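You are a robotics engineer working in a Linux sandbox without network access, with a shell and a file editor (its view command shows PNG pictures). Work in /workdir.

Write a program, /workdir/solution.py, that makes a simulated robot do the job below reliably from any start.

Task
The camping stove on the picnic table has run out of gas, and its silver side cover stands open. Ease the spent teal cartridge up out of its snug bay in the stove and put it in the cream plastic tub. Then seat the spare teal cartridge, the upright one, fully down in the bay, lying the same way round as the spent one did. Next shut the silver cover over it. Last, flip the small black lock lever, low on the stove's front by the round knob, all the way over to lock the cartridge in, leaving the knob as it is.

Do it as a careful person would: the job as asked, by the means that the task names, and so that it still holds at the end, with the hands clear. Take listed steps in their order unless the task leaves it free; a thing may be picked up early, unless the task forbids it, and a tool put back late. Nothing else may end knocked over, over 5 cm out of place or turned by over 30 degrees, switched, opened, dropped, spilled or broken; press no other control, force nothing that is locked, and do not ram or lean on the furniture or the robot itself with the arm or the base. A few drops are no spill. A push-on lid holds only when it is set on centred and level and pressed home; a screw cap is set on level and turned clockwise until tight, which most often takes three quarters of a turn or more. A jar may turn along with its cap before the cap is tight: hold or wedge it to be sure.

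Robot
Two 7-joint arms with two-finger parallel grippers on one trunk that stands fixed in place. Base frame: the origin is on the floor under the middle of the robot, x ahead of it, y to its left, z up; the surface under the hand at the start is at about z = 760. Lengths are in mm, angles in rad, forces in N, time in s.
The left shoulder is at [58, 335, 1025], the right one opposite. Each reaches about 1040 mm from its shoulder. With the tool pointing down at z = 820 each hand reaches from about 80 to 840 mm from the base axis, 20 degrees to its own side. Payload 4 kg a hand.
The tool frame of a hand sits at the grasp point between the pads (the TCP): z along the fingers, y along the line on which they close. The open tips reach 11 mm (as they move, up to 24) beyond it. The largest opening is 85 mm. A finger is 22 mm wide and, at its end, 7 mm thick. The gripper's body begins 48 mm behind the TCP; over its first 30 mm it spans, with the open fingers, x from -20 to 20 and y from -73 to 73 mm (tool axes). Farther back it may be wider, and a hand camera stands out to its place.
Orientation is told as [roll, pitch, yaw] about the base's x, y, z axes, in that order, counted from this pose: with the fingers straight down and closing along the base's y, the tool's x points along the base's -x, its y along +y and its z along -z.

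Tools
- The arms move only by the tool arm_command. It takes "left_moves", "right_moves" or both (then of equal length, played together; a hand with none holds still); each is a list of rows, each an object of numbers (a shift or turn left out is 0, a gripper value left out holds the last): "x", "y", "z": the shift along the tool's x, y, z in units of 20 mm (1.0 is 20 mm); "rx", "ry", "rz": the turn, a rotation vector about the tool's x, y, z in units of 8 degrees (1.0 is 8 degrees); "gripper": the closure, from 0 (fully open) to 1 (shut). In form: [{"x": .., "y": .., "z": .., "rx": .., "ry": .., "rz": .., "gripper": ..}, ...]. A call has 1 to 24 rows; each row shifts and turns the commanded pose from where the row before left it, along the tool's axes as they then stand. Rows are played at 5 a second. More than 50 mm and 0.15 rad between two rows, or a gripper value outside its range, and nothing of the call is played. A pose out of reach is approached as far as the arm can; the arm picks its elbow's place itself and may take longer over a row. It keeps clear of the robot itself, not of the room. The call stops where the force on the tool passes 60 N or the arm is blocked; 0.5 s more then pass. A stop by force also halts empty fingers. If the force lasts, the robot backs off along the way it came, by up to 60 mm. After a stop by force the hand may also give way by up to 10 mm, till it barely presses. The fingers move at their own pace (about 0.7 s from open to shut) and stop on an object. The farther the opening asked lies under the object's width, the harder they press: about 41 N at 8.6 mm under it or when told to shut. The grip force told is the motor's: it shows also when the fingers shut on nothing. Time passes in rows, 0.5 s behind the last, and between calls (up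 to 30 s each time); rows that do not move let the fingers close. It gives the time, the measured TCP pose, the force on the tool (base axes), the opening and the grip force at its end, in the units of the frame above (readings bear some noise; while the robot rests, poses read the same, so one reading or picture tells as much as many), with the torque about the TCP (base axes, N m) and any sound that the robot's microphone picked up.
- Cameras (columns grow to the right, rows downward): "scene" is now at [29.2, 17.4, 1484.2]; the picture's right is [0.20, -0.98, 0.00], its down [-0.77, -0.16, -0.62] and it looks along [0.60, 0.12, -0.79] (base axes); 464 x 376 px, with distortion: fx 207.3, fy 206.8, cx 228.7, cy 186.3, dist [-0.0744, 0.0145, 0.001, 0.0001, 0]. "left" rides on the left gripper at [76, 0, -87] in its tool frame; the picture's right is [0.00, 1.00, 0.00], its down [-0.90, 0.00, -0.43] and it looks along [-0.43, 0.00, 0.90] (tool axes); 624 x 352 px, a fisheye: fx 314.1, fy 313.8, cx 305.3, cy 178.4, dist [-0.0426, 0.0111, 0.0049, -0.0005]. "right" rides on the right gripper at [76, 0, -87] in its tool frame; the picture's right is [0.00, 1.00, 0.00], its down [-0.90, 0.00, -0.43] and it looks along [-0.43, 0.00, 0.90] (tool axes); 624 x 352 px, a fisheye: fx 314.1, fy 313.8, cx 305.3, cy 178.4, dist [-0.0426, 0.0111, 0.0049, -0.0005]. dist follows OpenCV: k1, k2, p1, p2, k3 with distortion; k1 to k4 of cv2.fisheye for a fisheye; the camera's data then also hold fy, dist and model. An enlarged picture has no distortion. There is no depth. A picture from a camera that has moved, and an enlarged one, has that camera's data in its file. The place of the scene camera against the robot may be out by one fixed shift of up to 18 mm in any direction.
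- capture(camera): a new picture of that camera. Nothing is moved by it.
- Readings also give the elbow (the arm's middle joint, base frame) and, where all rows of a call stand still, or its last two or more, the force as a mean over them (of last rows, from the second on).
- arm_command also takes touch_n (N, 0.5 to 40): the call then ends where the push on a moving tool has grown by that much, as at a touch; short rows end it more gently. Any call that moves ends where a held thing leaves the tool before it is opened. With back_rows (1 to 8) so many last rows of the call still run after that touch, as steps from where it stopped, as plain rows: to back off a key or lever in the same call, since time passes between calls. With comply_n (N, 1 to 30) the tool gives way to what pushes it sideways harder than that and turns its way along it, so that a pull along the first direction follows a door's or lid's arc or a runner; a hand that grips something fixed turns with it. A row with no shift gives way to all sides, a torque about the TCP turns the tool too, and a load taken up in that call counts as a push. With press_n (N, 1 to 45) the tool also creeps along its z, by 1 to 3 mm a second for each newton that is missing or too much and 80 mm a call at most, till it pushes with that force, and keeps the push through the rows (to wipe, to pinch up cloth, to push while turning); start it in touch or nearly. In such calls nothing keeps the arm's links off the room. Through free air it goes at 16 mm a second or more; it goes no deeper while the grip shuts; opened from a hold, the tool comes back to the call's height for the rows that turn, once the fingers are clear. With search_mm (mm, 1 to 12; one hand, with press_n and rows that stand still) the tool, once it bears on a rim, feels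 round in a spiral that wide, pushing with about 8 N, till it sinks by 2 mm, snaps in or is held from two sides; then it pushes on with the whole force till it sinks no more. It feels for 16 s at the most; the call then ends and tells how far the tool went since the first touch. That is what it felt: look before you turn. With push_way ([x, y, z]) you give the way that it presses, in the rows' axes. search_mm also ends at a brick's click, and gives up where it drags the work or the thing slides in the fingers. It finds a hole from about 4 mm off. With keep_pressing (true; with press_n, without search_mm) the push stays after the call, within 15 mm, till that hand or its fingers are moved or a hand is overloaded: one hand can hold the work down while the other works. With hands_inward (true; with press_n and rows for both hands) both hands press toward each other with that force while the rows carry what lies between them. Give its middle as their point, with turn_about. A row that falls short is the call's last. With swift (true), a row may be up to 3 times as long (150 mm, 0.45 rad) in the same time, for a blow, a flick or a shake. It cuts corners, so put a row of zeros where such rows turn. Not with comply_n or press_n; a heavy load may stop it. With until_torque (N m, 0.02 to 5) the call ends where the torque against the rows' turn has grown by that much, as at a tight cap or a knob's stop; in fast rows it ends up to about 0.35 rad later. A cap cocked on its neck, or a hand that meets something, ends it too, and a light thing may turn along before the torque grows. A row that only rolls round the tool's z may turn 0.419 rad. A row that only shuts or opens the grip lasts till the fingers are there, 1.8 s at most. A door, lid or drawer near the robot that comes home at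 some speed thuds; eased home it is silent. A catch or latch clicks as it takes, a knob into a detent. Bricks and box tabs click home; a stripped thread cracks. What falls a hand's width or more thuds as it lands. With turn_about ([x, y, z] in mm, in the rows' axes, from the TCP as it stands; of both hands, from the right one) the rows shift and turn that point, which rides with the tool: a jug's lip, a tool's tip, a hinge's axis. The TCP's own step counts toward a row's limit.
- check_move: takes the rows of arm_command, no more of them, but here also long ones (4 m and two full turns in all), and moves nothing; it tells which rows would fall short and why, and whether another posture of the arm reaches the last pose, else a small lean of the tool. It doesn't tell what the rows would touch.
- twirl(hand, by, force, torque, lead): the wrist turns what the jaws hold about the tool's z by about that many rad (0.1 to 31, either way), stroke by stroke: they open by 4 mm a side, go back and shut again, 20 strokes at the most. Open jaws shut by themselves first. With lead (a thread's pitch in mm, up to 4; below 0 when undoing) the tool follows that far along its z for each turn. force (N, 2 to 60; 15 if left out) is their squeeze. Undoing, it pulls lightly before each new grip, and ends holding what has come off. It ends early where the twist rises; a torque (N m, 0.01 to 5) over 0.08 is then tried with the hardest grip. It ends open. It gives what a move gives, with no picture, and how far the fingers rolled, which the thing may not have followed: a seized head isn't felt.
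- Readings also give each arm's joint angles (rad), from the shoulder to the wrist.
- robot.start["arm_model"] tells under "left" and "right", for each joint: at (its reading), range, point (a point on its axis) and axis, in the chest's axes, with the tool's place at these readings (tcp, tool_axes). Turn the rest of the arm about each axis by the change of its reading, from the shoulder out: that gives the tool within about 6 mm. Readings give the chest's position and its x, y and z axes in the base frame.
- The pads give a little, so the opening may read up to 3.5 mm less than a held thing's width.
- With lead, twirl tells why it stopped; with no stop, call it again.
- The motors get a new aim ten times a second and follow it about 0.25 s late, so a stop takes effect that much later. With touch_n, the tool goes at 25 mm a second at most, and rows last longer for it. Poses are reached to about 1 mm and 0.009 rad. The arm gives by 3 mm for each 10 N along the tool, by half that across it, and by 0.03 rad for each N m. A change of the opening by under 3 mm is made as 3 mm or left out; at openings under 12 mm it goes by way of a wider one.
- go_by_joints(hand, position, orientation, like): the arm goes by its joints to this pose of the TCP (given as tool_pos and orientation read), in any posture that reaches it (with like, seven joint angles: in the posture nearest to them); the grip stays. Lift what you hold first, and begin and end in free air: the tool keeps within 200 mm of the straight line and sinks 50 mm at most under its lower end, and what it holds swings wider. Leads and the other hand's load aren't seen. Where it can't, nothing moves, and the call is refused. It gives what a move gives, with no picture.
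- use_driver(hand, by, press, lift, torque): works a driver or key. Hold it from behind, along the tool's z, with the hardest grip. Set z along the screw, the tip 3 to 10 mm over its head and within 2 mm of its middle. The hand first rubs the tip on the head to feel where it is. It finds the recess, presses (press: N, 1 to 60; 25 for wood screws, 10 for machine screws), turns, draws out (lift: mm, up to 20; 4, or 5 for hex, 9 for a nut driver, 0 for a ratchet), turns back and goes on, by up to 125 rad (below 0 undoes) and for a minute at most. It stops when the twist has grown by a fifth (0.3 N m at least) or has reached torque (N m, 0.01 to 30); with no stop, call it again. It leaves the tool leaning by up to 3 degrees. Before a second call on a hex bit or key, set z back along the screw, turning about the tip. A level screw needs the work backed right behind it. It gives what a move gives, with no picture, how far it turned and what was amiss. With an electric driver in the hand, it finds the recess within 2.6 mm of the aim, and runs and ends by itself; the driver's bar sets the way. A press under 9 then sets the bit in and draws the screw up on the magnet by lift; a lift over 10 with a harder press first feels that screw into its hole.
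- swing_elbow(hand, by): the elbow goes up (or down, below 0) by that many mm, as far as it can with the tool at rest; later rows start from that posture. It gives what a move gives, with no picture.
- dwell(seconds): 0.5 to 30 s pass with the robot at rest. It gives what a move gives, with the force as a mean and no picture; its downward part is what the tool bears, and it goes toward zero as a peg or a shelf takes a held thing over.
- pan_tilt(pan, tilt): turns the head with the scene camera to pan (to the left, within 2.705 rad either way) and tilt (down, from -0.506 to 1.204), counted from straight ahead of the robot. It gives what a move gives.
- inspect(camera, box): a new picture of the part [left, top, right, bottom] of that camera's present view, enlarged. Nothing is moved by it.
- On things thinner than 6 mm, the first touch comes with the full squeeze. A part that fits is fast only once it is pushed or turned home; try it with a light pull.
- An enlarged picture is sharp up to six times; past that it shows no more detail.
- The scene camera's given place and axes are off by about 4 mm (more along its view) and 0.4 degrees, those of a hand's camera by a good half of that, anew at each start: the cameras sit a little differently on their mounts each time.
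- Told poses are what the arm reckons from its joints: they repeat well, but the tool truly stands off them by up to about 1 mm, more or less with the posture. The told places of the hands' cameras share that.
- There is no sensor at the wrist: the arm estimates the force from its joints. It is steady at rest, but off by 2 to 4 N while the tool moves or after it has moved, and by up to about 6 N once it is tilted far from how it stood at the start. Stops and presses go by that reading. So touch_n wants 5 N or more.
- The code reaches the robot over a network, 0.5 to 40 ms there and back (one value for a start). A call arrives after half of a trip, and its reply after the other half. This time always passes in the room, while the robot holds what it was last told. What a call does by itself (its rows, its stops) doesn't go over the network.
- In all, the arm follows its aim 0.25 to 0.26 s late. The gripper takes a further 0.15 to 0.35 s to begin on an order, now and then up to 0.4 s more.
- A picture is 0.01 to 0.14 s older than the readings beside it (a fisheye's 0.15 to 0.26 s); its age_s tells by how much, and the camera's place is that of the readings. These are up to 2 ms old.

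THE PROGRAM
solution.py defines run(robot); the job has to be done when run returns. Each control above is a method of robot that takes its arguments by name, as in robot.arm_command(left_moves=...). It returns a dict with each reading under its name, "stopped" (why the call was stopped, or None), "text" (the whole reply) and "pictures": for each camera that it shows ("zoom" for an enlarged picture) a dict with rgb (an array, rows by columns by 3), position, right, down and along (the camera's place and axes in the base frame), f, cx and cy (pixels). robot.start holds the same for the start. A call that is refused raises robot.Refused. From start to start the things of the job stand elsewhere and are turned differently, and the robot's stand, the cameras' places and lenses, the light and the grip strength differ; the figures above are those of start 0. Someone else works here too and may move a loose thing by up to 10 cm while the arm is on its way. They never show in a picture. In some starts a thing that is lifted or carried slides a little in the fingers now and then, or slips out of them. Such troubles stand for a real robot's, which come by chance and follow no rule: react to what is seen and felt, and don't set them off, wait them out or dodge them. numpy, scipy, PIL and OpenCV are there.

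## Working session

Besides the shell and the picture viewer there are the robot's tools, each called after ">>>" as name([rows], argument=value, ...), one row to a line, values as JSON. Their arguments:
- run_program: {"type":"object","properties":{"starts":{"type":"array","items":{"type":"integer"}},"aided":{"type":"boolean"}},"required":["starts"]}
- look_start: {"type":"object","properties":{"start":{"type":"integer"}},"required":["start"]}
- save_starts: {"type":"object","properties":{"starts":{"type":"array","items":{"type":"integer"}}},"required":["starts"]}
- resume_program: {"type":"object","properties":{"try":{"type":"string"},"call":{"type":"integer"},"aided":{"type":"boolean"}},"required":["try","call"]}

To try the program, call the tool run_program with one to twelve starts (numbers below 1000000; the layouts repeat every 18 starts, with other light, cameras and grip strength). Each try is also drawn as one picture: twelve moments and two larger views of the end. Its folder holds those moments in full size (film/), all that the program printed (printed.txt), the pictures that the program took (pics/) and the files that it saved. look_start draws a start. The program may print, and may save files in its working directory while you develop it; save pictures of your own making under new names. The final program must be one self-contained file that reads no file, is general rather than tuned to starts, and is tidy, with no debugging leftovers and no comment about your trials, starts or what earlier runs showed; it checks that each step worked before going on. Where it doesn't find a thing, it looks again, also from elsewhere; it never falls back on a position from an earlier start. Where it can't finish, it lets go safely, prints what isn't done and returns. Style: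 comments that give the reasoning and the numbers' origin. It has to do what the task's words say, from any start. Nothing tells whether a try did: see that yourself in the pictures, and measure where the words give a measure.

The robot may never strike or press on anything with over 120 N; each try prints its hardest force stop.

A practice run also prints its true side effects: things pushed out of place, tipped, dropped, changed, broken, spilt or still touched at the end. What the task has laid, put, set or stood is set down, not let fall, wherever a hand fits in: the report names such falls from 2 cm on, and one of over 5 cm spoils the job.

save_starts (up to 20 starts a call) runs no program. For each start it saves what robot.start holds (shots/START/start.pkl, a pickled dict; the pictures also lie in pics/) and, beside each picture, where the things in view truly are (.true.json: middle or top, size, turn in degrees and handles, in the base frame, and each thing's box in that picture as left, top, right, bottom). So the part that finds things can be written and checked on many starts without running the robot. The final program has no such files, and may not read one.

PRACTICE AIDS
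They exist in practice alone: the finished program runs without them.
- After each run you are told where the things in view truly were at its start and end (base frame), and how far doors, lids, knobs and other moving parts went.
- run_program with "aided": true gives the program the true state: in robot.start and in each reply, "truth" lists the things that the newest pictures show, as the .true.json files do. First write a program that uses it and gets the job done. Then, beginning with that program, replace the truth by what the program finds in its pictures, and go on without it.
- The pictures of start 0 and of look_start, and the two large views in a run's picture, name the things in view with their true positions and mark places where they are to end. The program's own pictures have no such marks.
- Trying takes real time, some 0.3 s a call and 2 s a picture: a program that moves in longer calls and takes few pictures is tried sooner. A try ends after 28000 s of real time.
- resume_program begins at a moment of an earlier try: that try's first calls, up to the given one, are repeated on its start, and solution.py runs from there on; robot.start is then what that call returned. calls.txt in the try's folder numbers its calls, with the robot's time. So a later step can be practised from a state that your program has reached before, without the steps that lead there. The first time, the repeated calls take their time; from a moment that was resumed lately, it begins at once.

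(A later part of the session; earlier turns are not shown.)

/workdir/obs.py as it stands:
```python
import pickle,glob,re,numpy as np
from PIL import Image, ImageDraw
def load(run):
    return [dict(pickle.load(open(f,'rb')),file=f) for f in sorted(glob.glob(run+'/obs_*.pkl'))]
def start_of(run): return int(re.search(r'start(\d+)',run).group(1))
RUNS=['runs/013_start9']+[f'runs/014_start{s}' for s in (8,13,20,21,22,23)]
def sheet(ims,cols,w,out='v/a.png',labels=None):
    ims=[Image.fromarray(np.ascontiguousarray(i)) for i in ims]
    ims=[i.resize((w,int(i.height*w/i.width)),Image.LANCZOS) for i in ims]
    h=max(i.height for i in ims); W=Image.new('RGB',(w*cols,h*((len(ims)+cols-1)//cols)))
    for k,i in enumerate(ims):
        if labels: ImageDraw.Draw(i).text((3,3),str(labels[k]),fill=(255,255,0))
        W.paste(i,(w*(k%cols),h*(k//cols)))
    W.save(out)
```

View /workdir/v/b.png

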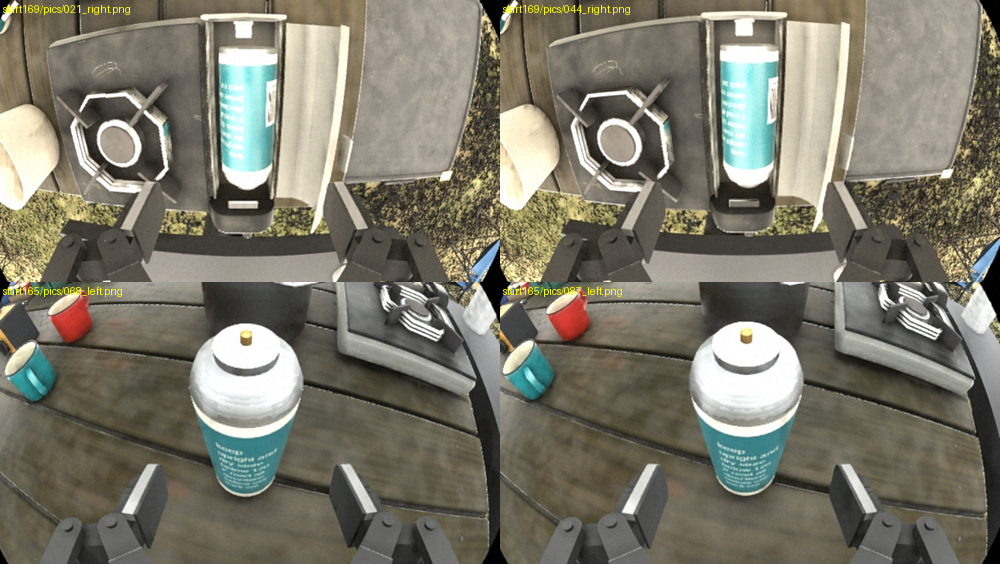

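>>> run_program(starts=[172,173,174,175,176,177,178,179,180,188,206,224])

```text
start 172: the program ran to its end; ended at 251 s after 133 calls; force stops 0; side effects: none; picture: runs/051_start172/film.png
truly, at the start (base frame, mm): butane cartridge middle [454.0, -20.0, 809.0], turned -90.0 degrees; mixing tub middle [428.0, 510.0, 823.0], turned -34.0 degrees; butane cartridge middle [670.0, 451.0, 851.0], turned -70.0 degrees; cartridge bay top [457.0, -15.0, 776.0], turned -90.0 degrees; cartridge cover middle [458.0, -104.0, 847.0], turned to 115.0 degrees (shut 0.0, open 115.0); cartridge lock lever middle [289.0, 24.0, 802.0], turned to 0.0 degrees (shut 0.0, open 50.0); cartridge clamp middle [572.0, -15.0, 816.0], slid to 0.0 (shut 0.0, open 43.0); stove knob middle [294.0, -22.0, 816.0], turned to 0.0 degrees (shut 0.0, open 160.0); pot lid middle [725.0, 206.0, 927.0], turned -135.0 degrees; butane stove middle [443.0, 105.0, 807.0], turned -90.0 degrees; camp pot middle [725.0, 206.0, 835.0], turned -45.0 degrees
truly, at the end (base frame, mm): butane cartridge middle [429.0, 514.0, 855.0], turned 168.0 degrees; mixing tub middle [428.0, 510.0, 823.0], turned -34.0 degrees; butane cartridge middle [437.0, -14.0, 809.0], turned 90.0 degrees; cartridge bay top [457.0, -15.0, 776.0], turned -90.0 degrees; cartridge cover middle [458.0, -14.0, 846.0], turned to -0.0 degrees (shut 0.0, open 115.0); cartridge lock lever middle [289.0, 24.0, 790.0], turned to 50.0 degrees (shut 0.0, open 50.0)
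truly, parts that move: cartridge cover turns from 0 (shut) to 115 (open) degrees: 115 at the start, -0 to 115 on the way, -0 at the end; cartridge lock lever turns from 0 (shut) to 50 (open) degrees: 0 at the start, 0 to 50 on the way, 50 at the end; cartridge clamp slides from 0 (shut) to 43 (open) mm: 0 at the start, 0 to 43 on the way, 43 at the end; stove knob turns from 0 (shut) to 160 (open) degrees: 0 at the start, 0 to 0 on the way, 0 at the end
Done.

start 173: the program ran to its end; ended at 258 s after 132 calls; force stops 0; side effects: none; picture: runs/051_start173/film.png
truly, at the start (base frame, mm): butane cartridge middle [554.0, -48.0, 809.0], turned -90.0 degrees; mixing tub middle [585.0, 481.0, 823.0], turned -138.0 degrees; butane cartridge middle [770.0, 423.0, 851.0], turned -70.0 degrees; cartridge bay top [557.0, -43.0, 776.0], turned -90.0 degrees; cartridge cover middle [558.0, -132.0, 847.0], turned to 115.0 degrees (shut 0.0, open 115.0); cartridge lock lever middle [389.0, -4.0, 802.0], turned to 0.0 degrees (shut 0.0, open 50.0); stove knob middle [394.0, -50.0, 816.0], turned to 0.0 degrees (shut 0.0, open 160.0); butane stove middle [543.0, 77.0, 807.0], turned -90.0 degrees; cartridge clamp middle [672.0, -43.0, 816.0], slid to 0.0 (shut 0.0, open 43.0)
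truly, at the end (base frame, mm): butane cartridge middle [584.0, 479.0, 855.0], turned 39.0 degrees; mixing tub middle [585.0, 481.0, 823.0], turned -138.0 degrees; butane cartridge middle [537.0, -45.0, 809.0], turned 90.0 degrees; cartridge cover middle [558.0, -42.0, 846.0], turned to -0.0 degrees (shut 0.0, open 115.0)
truly, parts that move: cartridge cover turns from 0 (shut) to 115 (open) degrees: 115 at the start, -0 to 115 on the way, -0 at the end; cartridge lock lever turns from 0 (shut) to 50 (open) degrees: 0 at the start, 0 to 50 on the way, 50 at the end; stove knob turns from 0 (shut) to 160 (open) degrees: 0 at the start, 0 to 0 on the way, 0 at the end; cartridge clamp slides from 0 (shut) to 43 (open) mm: 0 at the start, 0 to 43 on the way, 43 at the end
Done.

start 174: the program ran to its end; ended at 238 s after 129 calls; force stops 0; side effects: none; picture: runs/051_start174/film.png
truly, at the start (base frame, mm): butane cartridge middle [504.0, -5.0, 809.0], turned -90.0 degrees; mixing tub middle [499.0, 527.0, 823.0], turned -165.0 degrees; butane cartridge middle [720.0, 466.0, 851.0], turned -70.0 degrees; cartridge bay top [507.0, 0.0, 776.0], turned -90.0 degrees; cartridge cover middle [508.0, -89.0, 847.0], turned to 115.0 degrees (shut 0.0, open 115.0); cartridge lock lever middle [339.0, 39.0, 802.0], turned to 0.0 degrees (shut 0.0, open 50.0); butane stove middle [493.0, 120.0, 807.0], turned -90.0 degrees; stove knob middle [344.0, -7.0, 816.0], turned to 0.0 degrees (shut 0.0, open 160.0); pot lid middle [775.0, 221.0, 927.0], turned -135.0 degrees; camp pot middle [775.0, 221.0, 835.0], turned -45.0 degrees; cartridge clamp middle [622.0, 0.0, 816.0], slid to 0.0 (shut 0.0, open 43.0)
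truly, at the end (base frame, mm): butane cartridge middle [498.0, 526.0, 855.0], turned 3.0 degrees; mixing tub middle [499.0, 527.0, 823.0], turned -165.0 degrees; butane cartridge middle [486.0, 0.0, 809.0], turned 90.0 degrees; cartridge cover middle [508.0, 1.0, 846.0], turned to -0.0 degrees (shut 0.0, open 115.0)
truly, parts that move: cartridge cover turns from 0 (shut) to 115 (open) degrees: 115 at the start, -0 to 115 on the way, -0 at the end; cartridge lock lever turns from 0 (shut) to 50 (open) degrees: 0 at the start, 0 to 50 on the way, 50 at the end; stove knob turns from 0 (shut) to 160 (open) degrees: 0 at the start, 0 to 0 on the way, 0 at the end; cartridge clamp slides from 0 (shut) to 43 (open) mm: 0 at the start, 0 to 43 on the way, 43 at the end
Done.

start 175: the program ran to its end; ended at 231 s after 126 calls; force stops 0; side effects: none; picture: runs/051_start175/film.png
truly, at the start (base frame, mm): butane cartridge middle [541.0, -141.0, 809.0], turned -90.0 degrees; mixing tub middle [542.0, 252.0, 823.0], turned -179.0 degrees; butane cartridge middle [741.0, 370.0, 851.0], turned -26.0 degrees; cartridge bay top [544.0, -136.0, 776.0], turned -90.0 degrees; cartridge cover middle [545.0, -225.0, 847.0], turned to 115.0 degrees (shut 0.0, open 115.0); cartridge lock lever middle [376.0, -97.0, 802.0], turned to 0.0 degrees (shut 0.0, open 50.0); stove knob middle [381.0, -143.0, 816.0], turned to 0.0 degrees (shut 0.0, open 160.0); butane stove middle [530.0, -16.0, 807.0], turned -90.0 degrees; cartridge clamp middle [659.0, -136.0, 816.0], slid to 0.0 (shut 0.0, open 43.0)
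truly, at the end (base frame, mm): butane cartridge middle [542.0, 254.0, 855.0], turned -27.0 degrees; mixing tub middle [542.0, 252.0, 823.0], turned -179.0 degrees; butane cartridge middle [524.0, -139.0, 809.0], turned -90.0 degrees; cartridge cover middle [545.0, -135.0, 846.0], turned to -0.0 degrees (shut 0.0, open 115.0); cartridge lock lever middle [376.0, -97.0, 790.0], turned to 50.0 degrees (shut 0.0, open 50.0)
truly, parts that move: cartridge cover turns from 0 (shut) to 115 (open) degrees: 115 at the start, -0 to 115 on the way, -0 at the end; cartridge lock lever turns from 0 (shut) to 50 (open) degrees: 0 at the start, 0 to 50 on the way, 50 at the end; stove knob turns from 0 (shut) to 160 (open) degrees: 0 at the start, 0 to 0 on the way, 0 at the end; cartridge clamp slides from 0 (shut) to 43 (open) mm: 0 at the start, 0 to 43 on the way, 43 at the end
Done.

start 176: the program ran to its end; ended at 256 s after 135 calls; force stops 0; side effects: none; picture: runs/051_start176/film.png
truly, at the start (base frame, mm): butane cartridge middle [504.0, 34.0, 809.0], turned -90.0 degrees; mixing tub middle [495.0, 592.0, 823.0], turned 168.0 degrees; butane cartridge middle [720.0, 505.0, 851.0], turned -70.0 degrees; cartridge bay top [507.0, 39.0, 776.0], turned -90.0 degrees; cartridge cover middle [508.0, -50.0, 847.0], turned to 115.0 degrees (shut 0.0, open 115.0); cartridge lock lever middle [339.0, 78.0, 802.0], turned to 0.0 degrees (shut 0.0, open 50.0); stove knob middle [344.0, 32.0, 816.0], turned to 0.0 degrees (shut 0.0, open 160.0); butane stove middle [493.0, 159.0, 807.0], turned -90.0 degrees; cartridge clamp middle [622.0, 39.0, 816.0], slid to 0.0 (shut 0.0, open 43.0); pot lid middle [775.0, 260.0, 927.0], turned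 -135.0 degrees
truly, at the end (base frame, mm): butane cartridge middle [495.0, 593.0, 855.0], turned 153.0 degrees; mixing tub middle [495.0, 592.0, 823.0], turned 168.0 degrees; butane cartridge middle [486.0, 36.0, 809.0], turned 90.0 degrees; cartridge cover middle [508.0, 40.0, 846.0], turned to -0.0 degrees (shut 0.0, open 115.0)
truly, parts that move: cartridge cover turns from 0 (shut) to 115 (open) degrees: 115 at the start, -0 to 115 on the way, -0 at the end; cartridge lock lever turns from 0 (shut) to 50 (open) degrees: 0 at the start, 0 to 50 on the way, 50 at the end; stove knob turns from 0 (shut) to 160 (open) degrees: 0 at the start, 0 to 0 on the way, 0 at the end; cartridge clamp slides from 0 (shut) to 43 (open) mm: 0 at the start, 0 to 43 on the way, 43 at the end
Done.

start 177: the program ran to its end; ended at 235 s after 130 calls; force stops 0; side effects: none; picture: runs/051_start177/film.png
truly, at the start (base frame, mm): butane cartridge middle [504.0, -75.0, 809.0], turned -90.0 degrees; mixing tub middle [484.0, 381.0, 823.0], turned 32.0 degrees; butane cartridge middle [720.0, 396.0, 851.0], turned -70.0 degrees; cartridge bay top [507.0, -70.0, 776.0], turned -90.0 degrees; cartridge cover middle [508.0, -159.0, 847.0], turned to 115.0 degrees (shut 0.0, open 115.0); cartridge lock lever middle [339.0, -31.0, 802.0], turned to 0.0 degrees (shut 0.0, open 50.0); stove knob middle [344.0, -77.0, 816.0], turned to 0.0 degrees (shut 0.0, open 160.0); butane stove middle [493.0, 50.0, 807.0], turned -90.0 degrees; cartridge clamp middle [622.0, -70.0, 816.0], slid to 0.0 (shut 0.0, open 43.0)
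truly, at the end (base frame, mm): butane cartridge middle [481.0, 381.0, 855.0], turned -27.0 degrees; mixing tub middle [484.0, 381.0, 823.0], turned 32.0 degrees; butane cartridge middle [487.0, -71.0, 809.0], turned 90.0 degrees; cartridge cover middle [508.0, -69.0, 846.0], turned to -0.0 degrees (shut 0.0, open 115.0); cartridge lock lever middle [339.0, -31.0, 790.0], turned to 50.0 degrees (shut 0.0, open 50.0)
truly, parts that move: cartridge cover turns from 0 (shut) to 115 (open) degrees: 115 at the start, -0 to 115 on the way, -0 at the end; cartridge lock lever turns from 0 (shut) to 50 (open) degrees: 0 at the start, 0 to 50 on the way, 50 at the end; stove knob turns from 0 (shut) to 160 (open) degrees: 0 at the start, 0 to 0 on the way, 0 at the end; cartridge clamp slides from 0 (shut) to 43 (open) mm: 0 at the start, 0 to 43 on the way, 43 at the end
Done.

start 178: the program ran to its end; ended at 234 s after 129 calls; force stops 0; side effects: none; picture: runs/051_start178/film.png
truly, at the start (base frame, mm): butane cartridge middle [554.0, -13.0, 809.0], turned -90.0 degrees; mixing tub middle [549.0, 407.0, 823.0], turned 38.0 degrees; butane cartridge middle [744.0, 434.0, 851.0], turned 173.0 degrees; cartridge bay top [557.0, -8.0, 776.0], turned -90.0 degrees; cartridge cover middle [558.0, -97.0, 847.0], turned to 115.0 degrees (shut 0.0, open 115.0); cartridge lock lever middle [389.0, 31.0, 802.0], turned to 0.0 degrees (shut 0.0, open 50.0); stove knob middle [394.0, -15.0, 816.0], turned to 0.0 degrees (shut 0.0, open 160.0); cartridge clamp middle [672.0, -8.0, 816.0], slid to 0.0 (shut 0.0, open 43.0); butane stove middle [543.0, 112.0, 807.0], turned -90.0 degrees
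truly, at the end (base frame, mm): butane cartridge middle [550.0, 409.0, 855.0], turned -8.0 degrees; mixing tub middle [549.0, 407.0, 823.0], turned 38.0 degrees; butane cartridge middle [537.0, -7.0, 809.0], turned 90.0 degrees; cartridge cover middle [558.0, -7.0, 846.0], turned to -0.0 degrees (shut 0.0, open 115.0); cartridge lock lever middle [389.0, 31.0, 790.0], turned to 50.0 degrees (shut 0.0, open 50.0)
truly, parts that move: cartridge cover turns from 0 (shut) to 115 (open) degrees: 115 at the start, -0 to 115 on the way, -0 at the end; cartridge lock lever turns from 0 (shut) to 50 (open) degrees: 0 at the start, 0 to 50 on the way, 50 at the end; stove knob turns from 0 (shut) to 160 (open) degrees: 0 at the start, 0 to 0 on the way, 0 at the end; cartridge clamp slides from 0 (shut) to 43 (open) mm: 0 at the start, 0 to 43 on the way, 43 at the end
Done.

start 179: the program ran to its end; ended at 241 s after 129 calls; force stops 0; side effects: none; picture: runs/051_start179/film.png
truly, at the start (base frame, mm): butane cartridge middle [504.0, -74.0, 809.0], turned -90.0 degrees; mixing tub middle [548.0, 490.0, 823.0], turned -95.0 degrees; butane cartridge middle [736.0, 369.0, 851.0], turned 95.0 degrees; cartridge bay top [507.0, -69.0, 776.0], turned -90.0 degrees; cartridge cover middle [508.0, -158.0, 847.0], turned to 115.0 degrees (shut 0.0, open 115.0); cartridge lock lever middle [339.0, -30.0, 802.0], turned to 0.0 degrees (shut 0.0, open 50.0); stove knob middle [344.0, -76.0, 816.0], turned to 0.0 degrees (shut 0.0, open 160.0); butane stove middle [493.0, 51.0, 807.0], turned -90.0 degrees; cartridge clamp middle [622.0, -69.0, 816.0], slid to 0.0 (shut 0.0, open 43.0); pot lid middle [775.0, 152.0, 927.0], turned -135.0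 degrees
truly, at the end (base frame, mm): butane cartridge middle [547.0, 489.0, 855.0], turned 4.0 degrees; mixing tub middle [548.0, 490.0, 823.0], turned -95.0 degrees; butane cartridge middle [487.0, -70.0, 809.0], turned -90.0 degrees; cartridge cover middle [508.0, -68.0, 846.0], turned to -0.0 degrees (shut 0.0, open 115.0); cartridge lock lever middle [339.0, -30.0, 790.0], turned to 50.0 degrees (shut 0.0, open 50.0)
truly, parts that move: cartridge cover turns from 0 (shut) to 115 (open) degrees: 115 at the start, -0 to 115 on the way, -0 at the end; cartridge lock lever turns from 0 (shut) to 50 (open) degrees: 0 at the start, 0 to 50 on the way, 50 at the end; stove knob turns from 0 (shut) to 160 (open) degrees: 0 at the start, 0 to 0 on the way, 0 at the end; cartridge clamp slides from 0 (shut) to 43 (open) mm: 0 at the start, 0 to 43 on the way, 43 at the end
Done.

start 180: the program ran to its end; ended at 240 s after 128 calls; force stops 0; side effects: none; picture: runs/051_start180/film.png
truly, at the start (base frame, mm): butane cartridge middle [554.0, -49.0, 809.0], turned -90.0 degrees; mixing tub middle [573.0, 467.0, 823.0], turned 89.0 degrees; butane cartridge middle [770.0, 422.0, 851.0], turned -70.0 degrees; cartridge bay top [557.0, -44.0, 776.0], turned -90.0 degrees; cartridge cover middle [558.0, -133.0, 847.0], turned to 115.0 degrees (shut 0.0, open 115.0); cartridge lock lever middle [389.0, -5.0, 802.0], turned to 0.0 degrees (shut 0.0, open 50.0); stove knob middle [394.0, -51.0, 816.0], turned to 0.0 degrees (shut 0.0, open 160.0); butane stove middle [543.0, 76.0, 807.0], turned -90.0 degrees; cartridge clamp middle [672.0, -44.0, 816.0], slid to 0.0 (shut 0.0, open 43.0)
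truly, at the end (base frame, mm): butane cartridge middle [570.0, 465.0, 855.0], turned 33.0 degrees; mixing tub middle [573.0, 467.0, 823.0], turned 89.0 degrees; butane cartridge middle [537.0, -50.0, 809.0], turned 90.0 degrees; cartridge cover middle [558.0, -43.0, 846.0], turned to -0.0 degrees (shut 0.0, open 115.0); cartridge lock lever middle [389.0, -5.0, 790.0], turned to 50.0 degrees (shut 0.0, open 50.0)
truly, parts that move: cartridge cover turns from 0 (shut) to 115 (open) degrees: 115 at the start, -0 to 115 on the way, -0 at the end; cartridge lock lever turns from 0 (shut) to 50 (open) degrees: 0 at the start, 0 to 50 on the way, 50 at the end; stove knob turns from 0 (shut) to 160 (open) degrees: 0 at the start, 0 to 0 on the way, 0 at the end; cartridge clamp slides from 0 (shut) to 43 (open) mm: 0 at the start, 0 to 43 on the way, 43 at the end
Done.

start 188: the program ran to its end; ended at 254 s after 134 calls; force stops 0; side effects: none; picture: runs/051_start188/film.png
truly, at the start (base frame, mm): butane cartridge middle [454.0, 42.0, 809.0], turned -90.0 degrees; mixing tub middle [400.0, 588.0, 823.0], turned -22.0 degrees; butane cartridge middle [670.0, 513.0, 851.0], turned -70.0 degrees; cartridge bay top [457.0, 47.0, 776.0], turned -90.0 degrees; cartridge cover middle [458.0, -42.0, 847.0], turned to 115.0 degrees (shut 0.0, open 115.0); cartridge lock lever middle [289.0, 86.0, 802.0], turned to 0.0 degrees (shut 0.0, open 50.0); stove knob middle [294.0, 40.0, 816.0], turned to 0.0 degrees (shut 0.0, open 160.0); cartridge clamp middle [572.0, 47.0, 816.0], slid to 0.0 (shut 0.0, open 43.0); butane stove middle [443.0, 167.0, 807.0], turned -90.0 degrees; pot lid middle [725.0, 268.0, 927.0], turned -135.0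 degrees
truly, at the end (base frame, mm): butane cartridge middle [401.0, 591.0, 855.0], turned 169.0 degrees; mixing tub middle [400.0, 588.0, 823.0], turned -22.0 degrees; butane cartridge middle [436.0, 48.0, 809.0], turned 90.0 degrees; cartridge cover middle [458.0, 48.0, 846.0], turned to -0.0 degrees (shut 0.0, open 115.0); cartridge lock lever middle [289.0, 86.0, 790.0], turned to 50.0 degrees (shut 0.0, open 50.0)
truly, parts that move: cartridge cover turns from 0 (shut) to 115 (open) degrees: 115 at the start, -0 to 115 on the way, -0 at the end; cartridge lock lever turns from 0 (shut) to 50 (open) degrees: 0 at the start, 0 to 50 on the way, 50 at the end; stove knob turns from 0 (shut) to 160 (open) degrees: 0 at the start, 0 to 0 on the way, 0 at the end; cartridge clamp slides from 0 (shut) to 43 (open) mm: 0 at the start, 0 to 43 on the way, 43 at the end
Done.

start 206: the program ran to its end; ended at 252 s after 132 calls; force stops 0; side effects: none; picture: runs/051_start206/film.png
truly, at the start (base frame, mm): butane cartridge middle [454.0, 42.0, 809.0], turned -90.0 degrees; mixing tub middle [400.0, 588.0, 823.0], turned -22.0 degrees; butane cartridge middle [670.0, 513.0, 851.0], turned -70.0 degrees; cartridge bay top [457.0, 47.0, 776.0], turned -90.0 degrees; cartridge cover middle [458.0, -42.0, 847.0], turned to 115.0 degrees (shut 0.0, open 115.0); cartridge lock lever middle [289.0, 86.0, 802.0], turned to 0.0 degrees (shut 0.0, open 50.0); stove knob middle [294.0, 40.0, 816.0], turned to 0.0 degrees (shut 0.0, open 160.0); cartridge clamp middle [572.0, 47.0, 816.0], slid to 0.0 (shut 0.0, open 43.0); butane stove middle [443.0, 167.0, 807.0], turned -90.0 degrees; pot lid middle [725.0, 268.0, 927.0], turned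 -135.0 degrees
truly, at the end (base frame, mm): butane cartridge middle [403.0, 594.0, 855.0], turned 170.0 degrees; mixing tub middle [400.0, 588.0, 823.0], turned -22.0 degrees; butane cartridge middle [436.0, 45.0, 809.0], turned 90.0 degrees; cartridge cover middle [458.0, 48.0, 846.0], turned to -0.0 degrees (shut 0.0, open 115.0); cartridge lock lever middle [289.0, 86.0, 790.0], turned to 50.0 degrees (shut 0.0, open 50.0)
truly, parts that move: cartridge cover turns from 0 (shut) to 115 (open) degrees: 115 at the start, -0 to 115 on the way, -0 at the end; cartridge lock lever turns from 0 (shut) to 50 (open) degrees: 0 at the start, 0 to 50 on the way, 50 at the end; stove knob turns from 0 (shut) to 160 (open) degrees: 0 at the start, 0 to 0 on the way, 0 at the end; cartridge clamp slides from 0 (shut) to 43 (open) mm: 0 at the start, 0 to 43 on the way, 43 at the end
Done.

start 224: the program ran to its end; ended at 260 s after 132 calls; force stops 0; side effects: none; picture: runs/051_start224/film.png
truly, at the start (base frame, mm): butane cartridge middle [454.0, 42.0, 809.0], turned -90.0 degrees; mixing tub middle [400.0, 588.0, 823.0], turned -22.0 degrees; butane cartridge middle [670.0, 513.0, 851.0], turned -70.0 degrees; cartridge bay top [457.0, 47.0, 776.0], turned -90.0 degrees; cartridge cover middle [458.0, -42.0, 847.0], turned to 115.0 degrees (shut 0.0, open 115.0); cartridge lock lever middle [289.0, 86.0, 802.0], turned to 0.0 degrees (shut 0.0, open 50.0); stove knob middle [294.0, 40.0, 816.0], turned to 0.0 degrees (shut 0.0, open 160.0); cartridge clamp middle [572.0, 47.0, 816.0], slid to 0.0 (shut 0.0, open 43.0); butane stove middle [443.0, 167.0, 807.0], turned -90.0 degrees
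truly, at the end (base frame, mm): butane cartridge middle [400.0, 588.0, 855.0], turned 168.0 degrees; mixing tub middle [400.0, 588.0, 823.0], turned -22.0 degrees; butane cartridge middle [436.0, 48.0, 809.0], turned 90.0 degrees; cartridge cover middle [458.0, 48.0, 846.0], turned to -0.0 degrees (shut 0.0, open 115.0); cartridge lock lever middle [289.0, 86.0, 790.0], turned to 50.0 degrees (shut 0.0, open 50.0)
truly, parts that move: cartridge cover turns from 0 (shut) to 115 (open) degrees: 115 at the start, -0 to 115 on the way, -0 at the end; cartridge lock lever turns from 0 (shut) to 50 (open) degrees: 0 at the start, 0 to 50 on the way, 50 at the end; stove knob turns from 0 (shut) to 160 (open) degrees: 0 at the start, 0 to 0 on the way, 0 at the end; cartridge clamp slides from 0 (shut) to 43 (open) mm: 0 at the start, 0 to 43 on the way, 43 at the end
Done.
```

```bash
cd /workdir; md5sum solution.py sol_050.py runs/051_start224/solution.py; grep -n -i -E "open\(|pickle|truth|note\(|start [0-9]|run ?0[0-9]|debug|trial|TODO" solution.py; awk 'length>120' solution.py | wc -l; python3 -m pyflakes solution.py 2>&1 | head -3; python3 - <<'P'
import glob,numpy as np
from PIL import Image
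from obs import sheet
ims=[];lab=[]
for s in (172,173,174,175,176,177,178,179,180,188,206,224):
    f=sorted(glob.glob(f'runs/051_start{s}/pics/*_right.png'))[-3]
    ims.append(np.array(Image.open(f).convert('RGB'))[:,170:450]); lab.append(s)
sheet(ims,6,210,'v/b.png',lab)
P
```

```text
f56e1a17dd65b3d648d8bfc4bdd1ea42  solution.py
f56e1a17dd65b3d648d8bfc4bdd1ea42  sol_050.py
f56e1a17dd65b3d648d8bfc4bdd1ea42  runs/051_start224/solution.py
0
python3.13: No module named pyflakes
```

View /workdir/v/b.png

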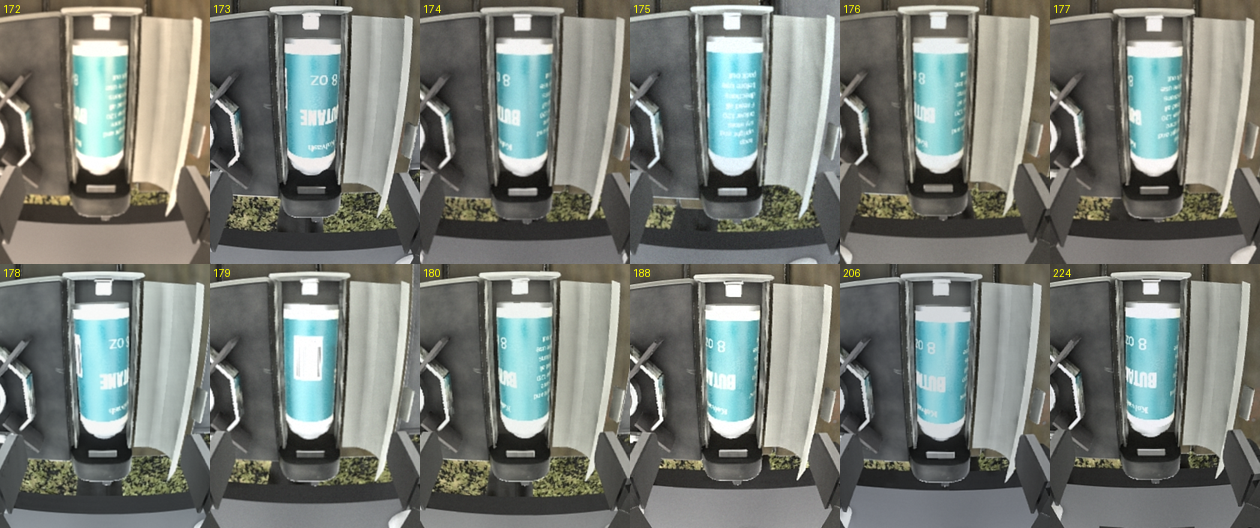

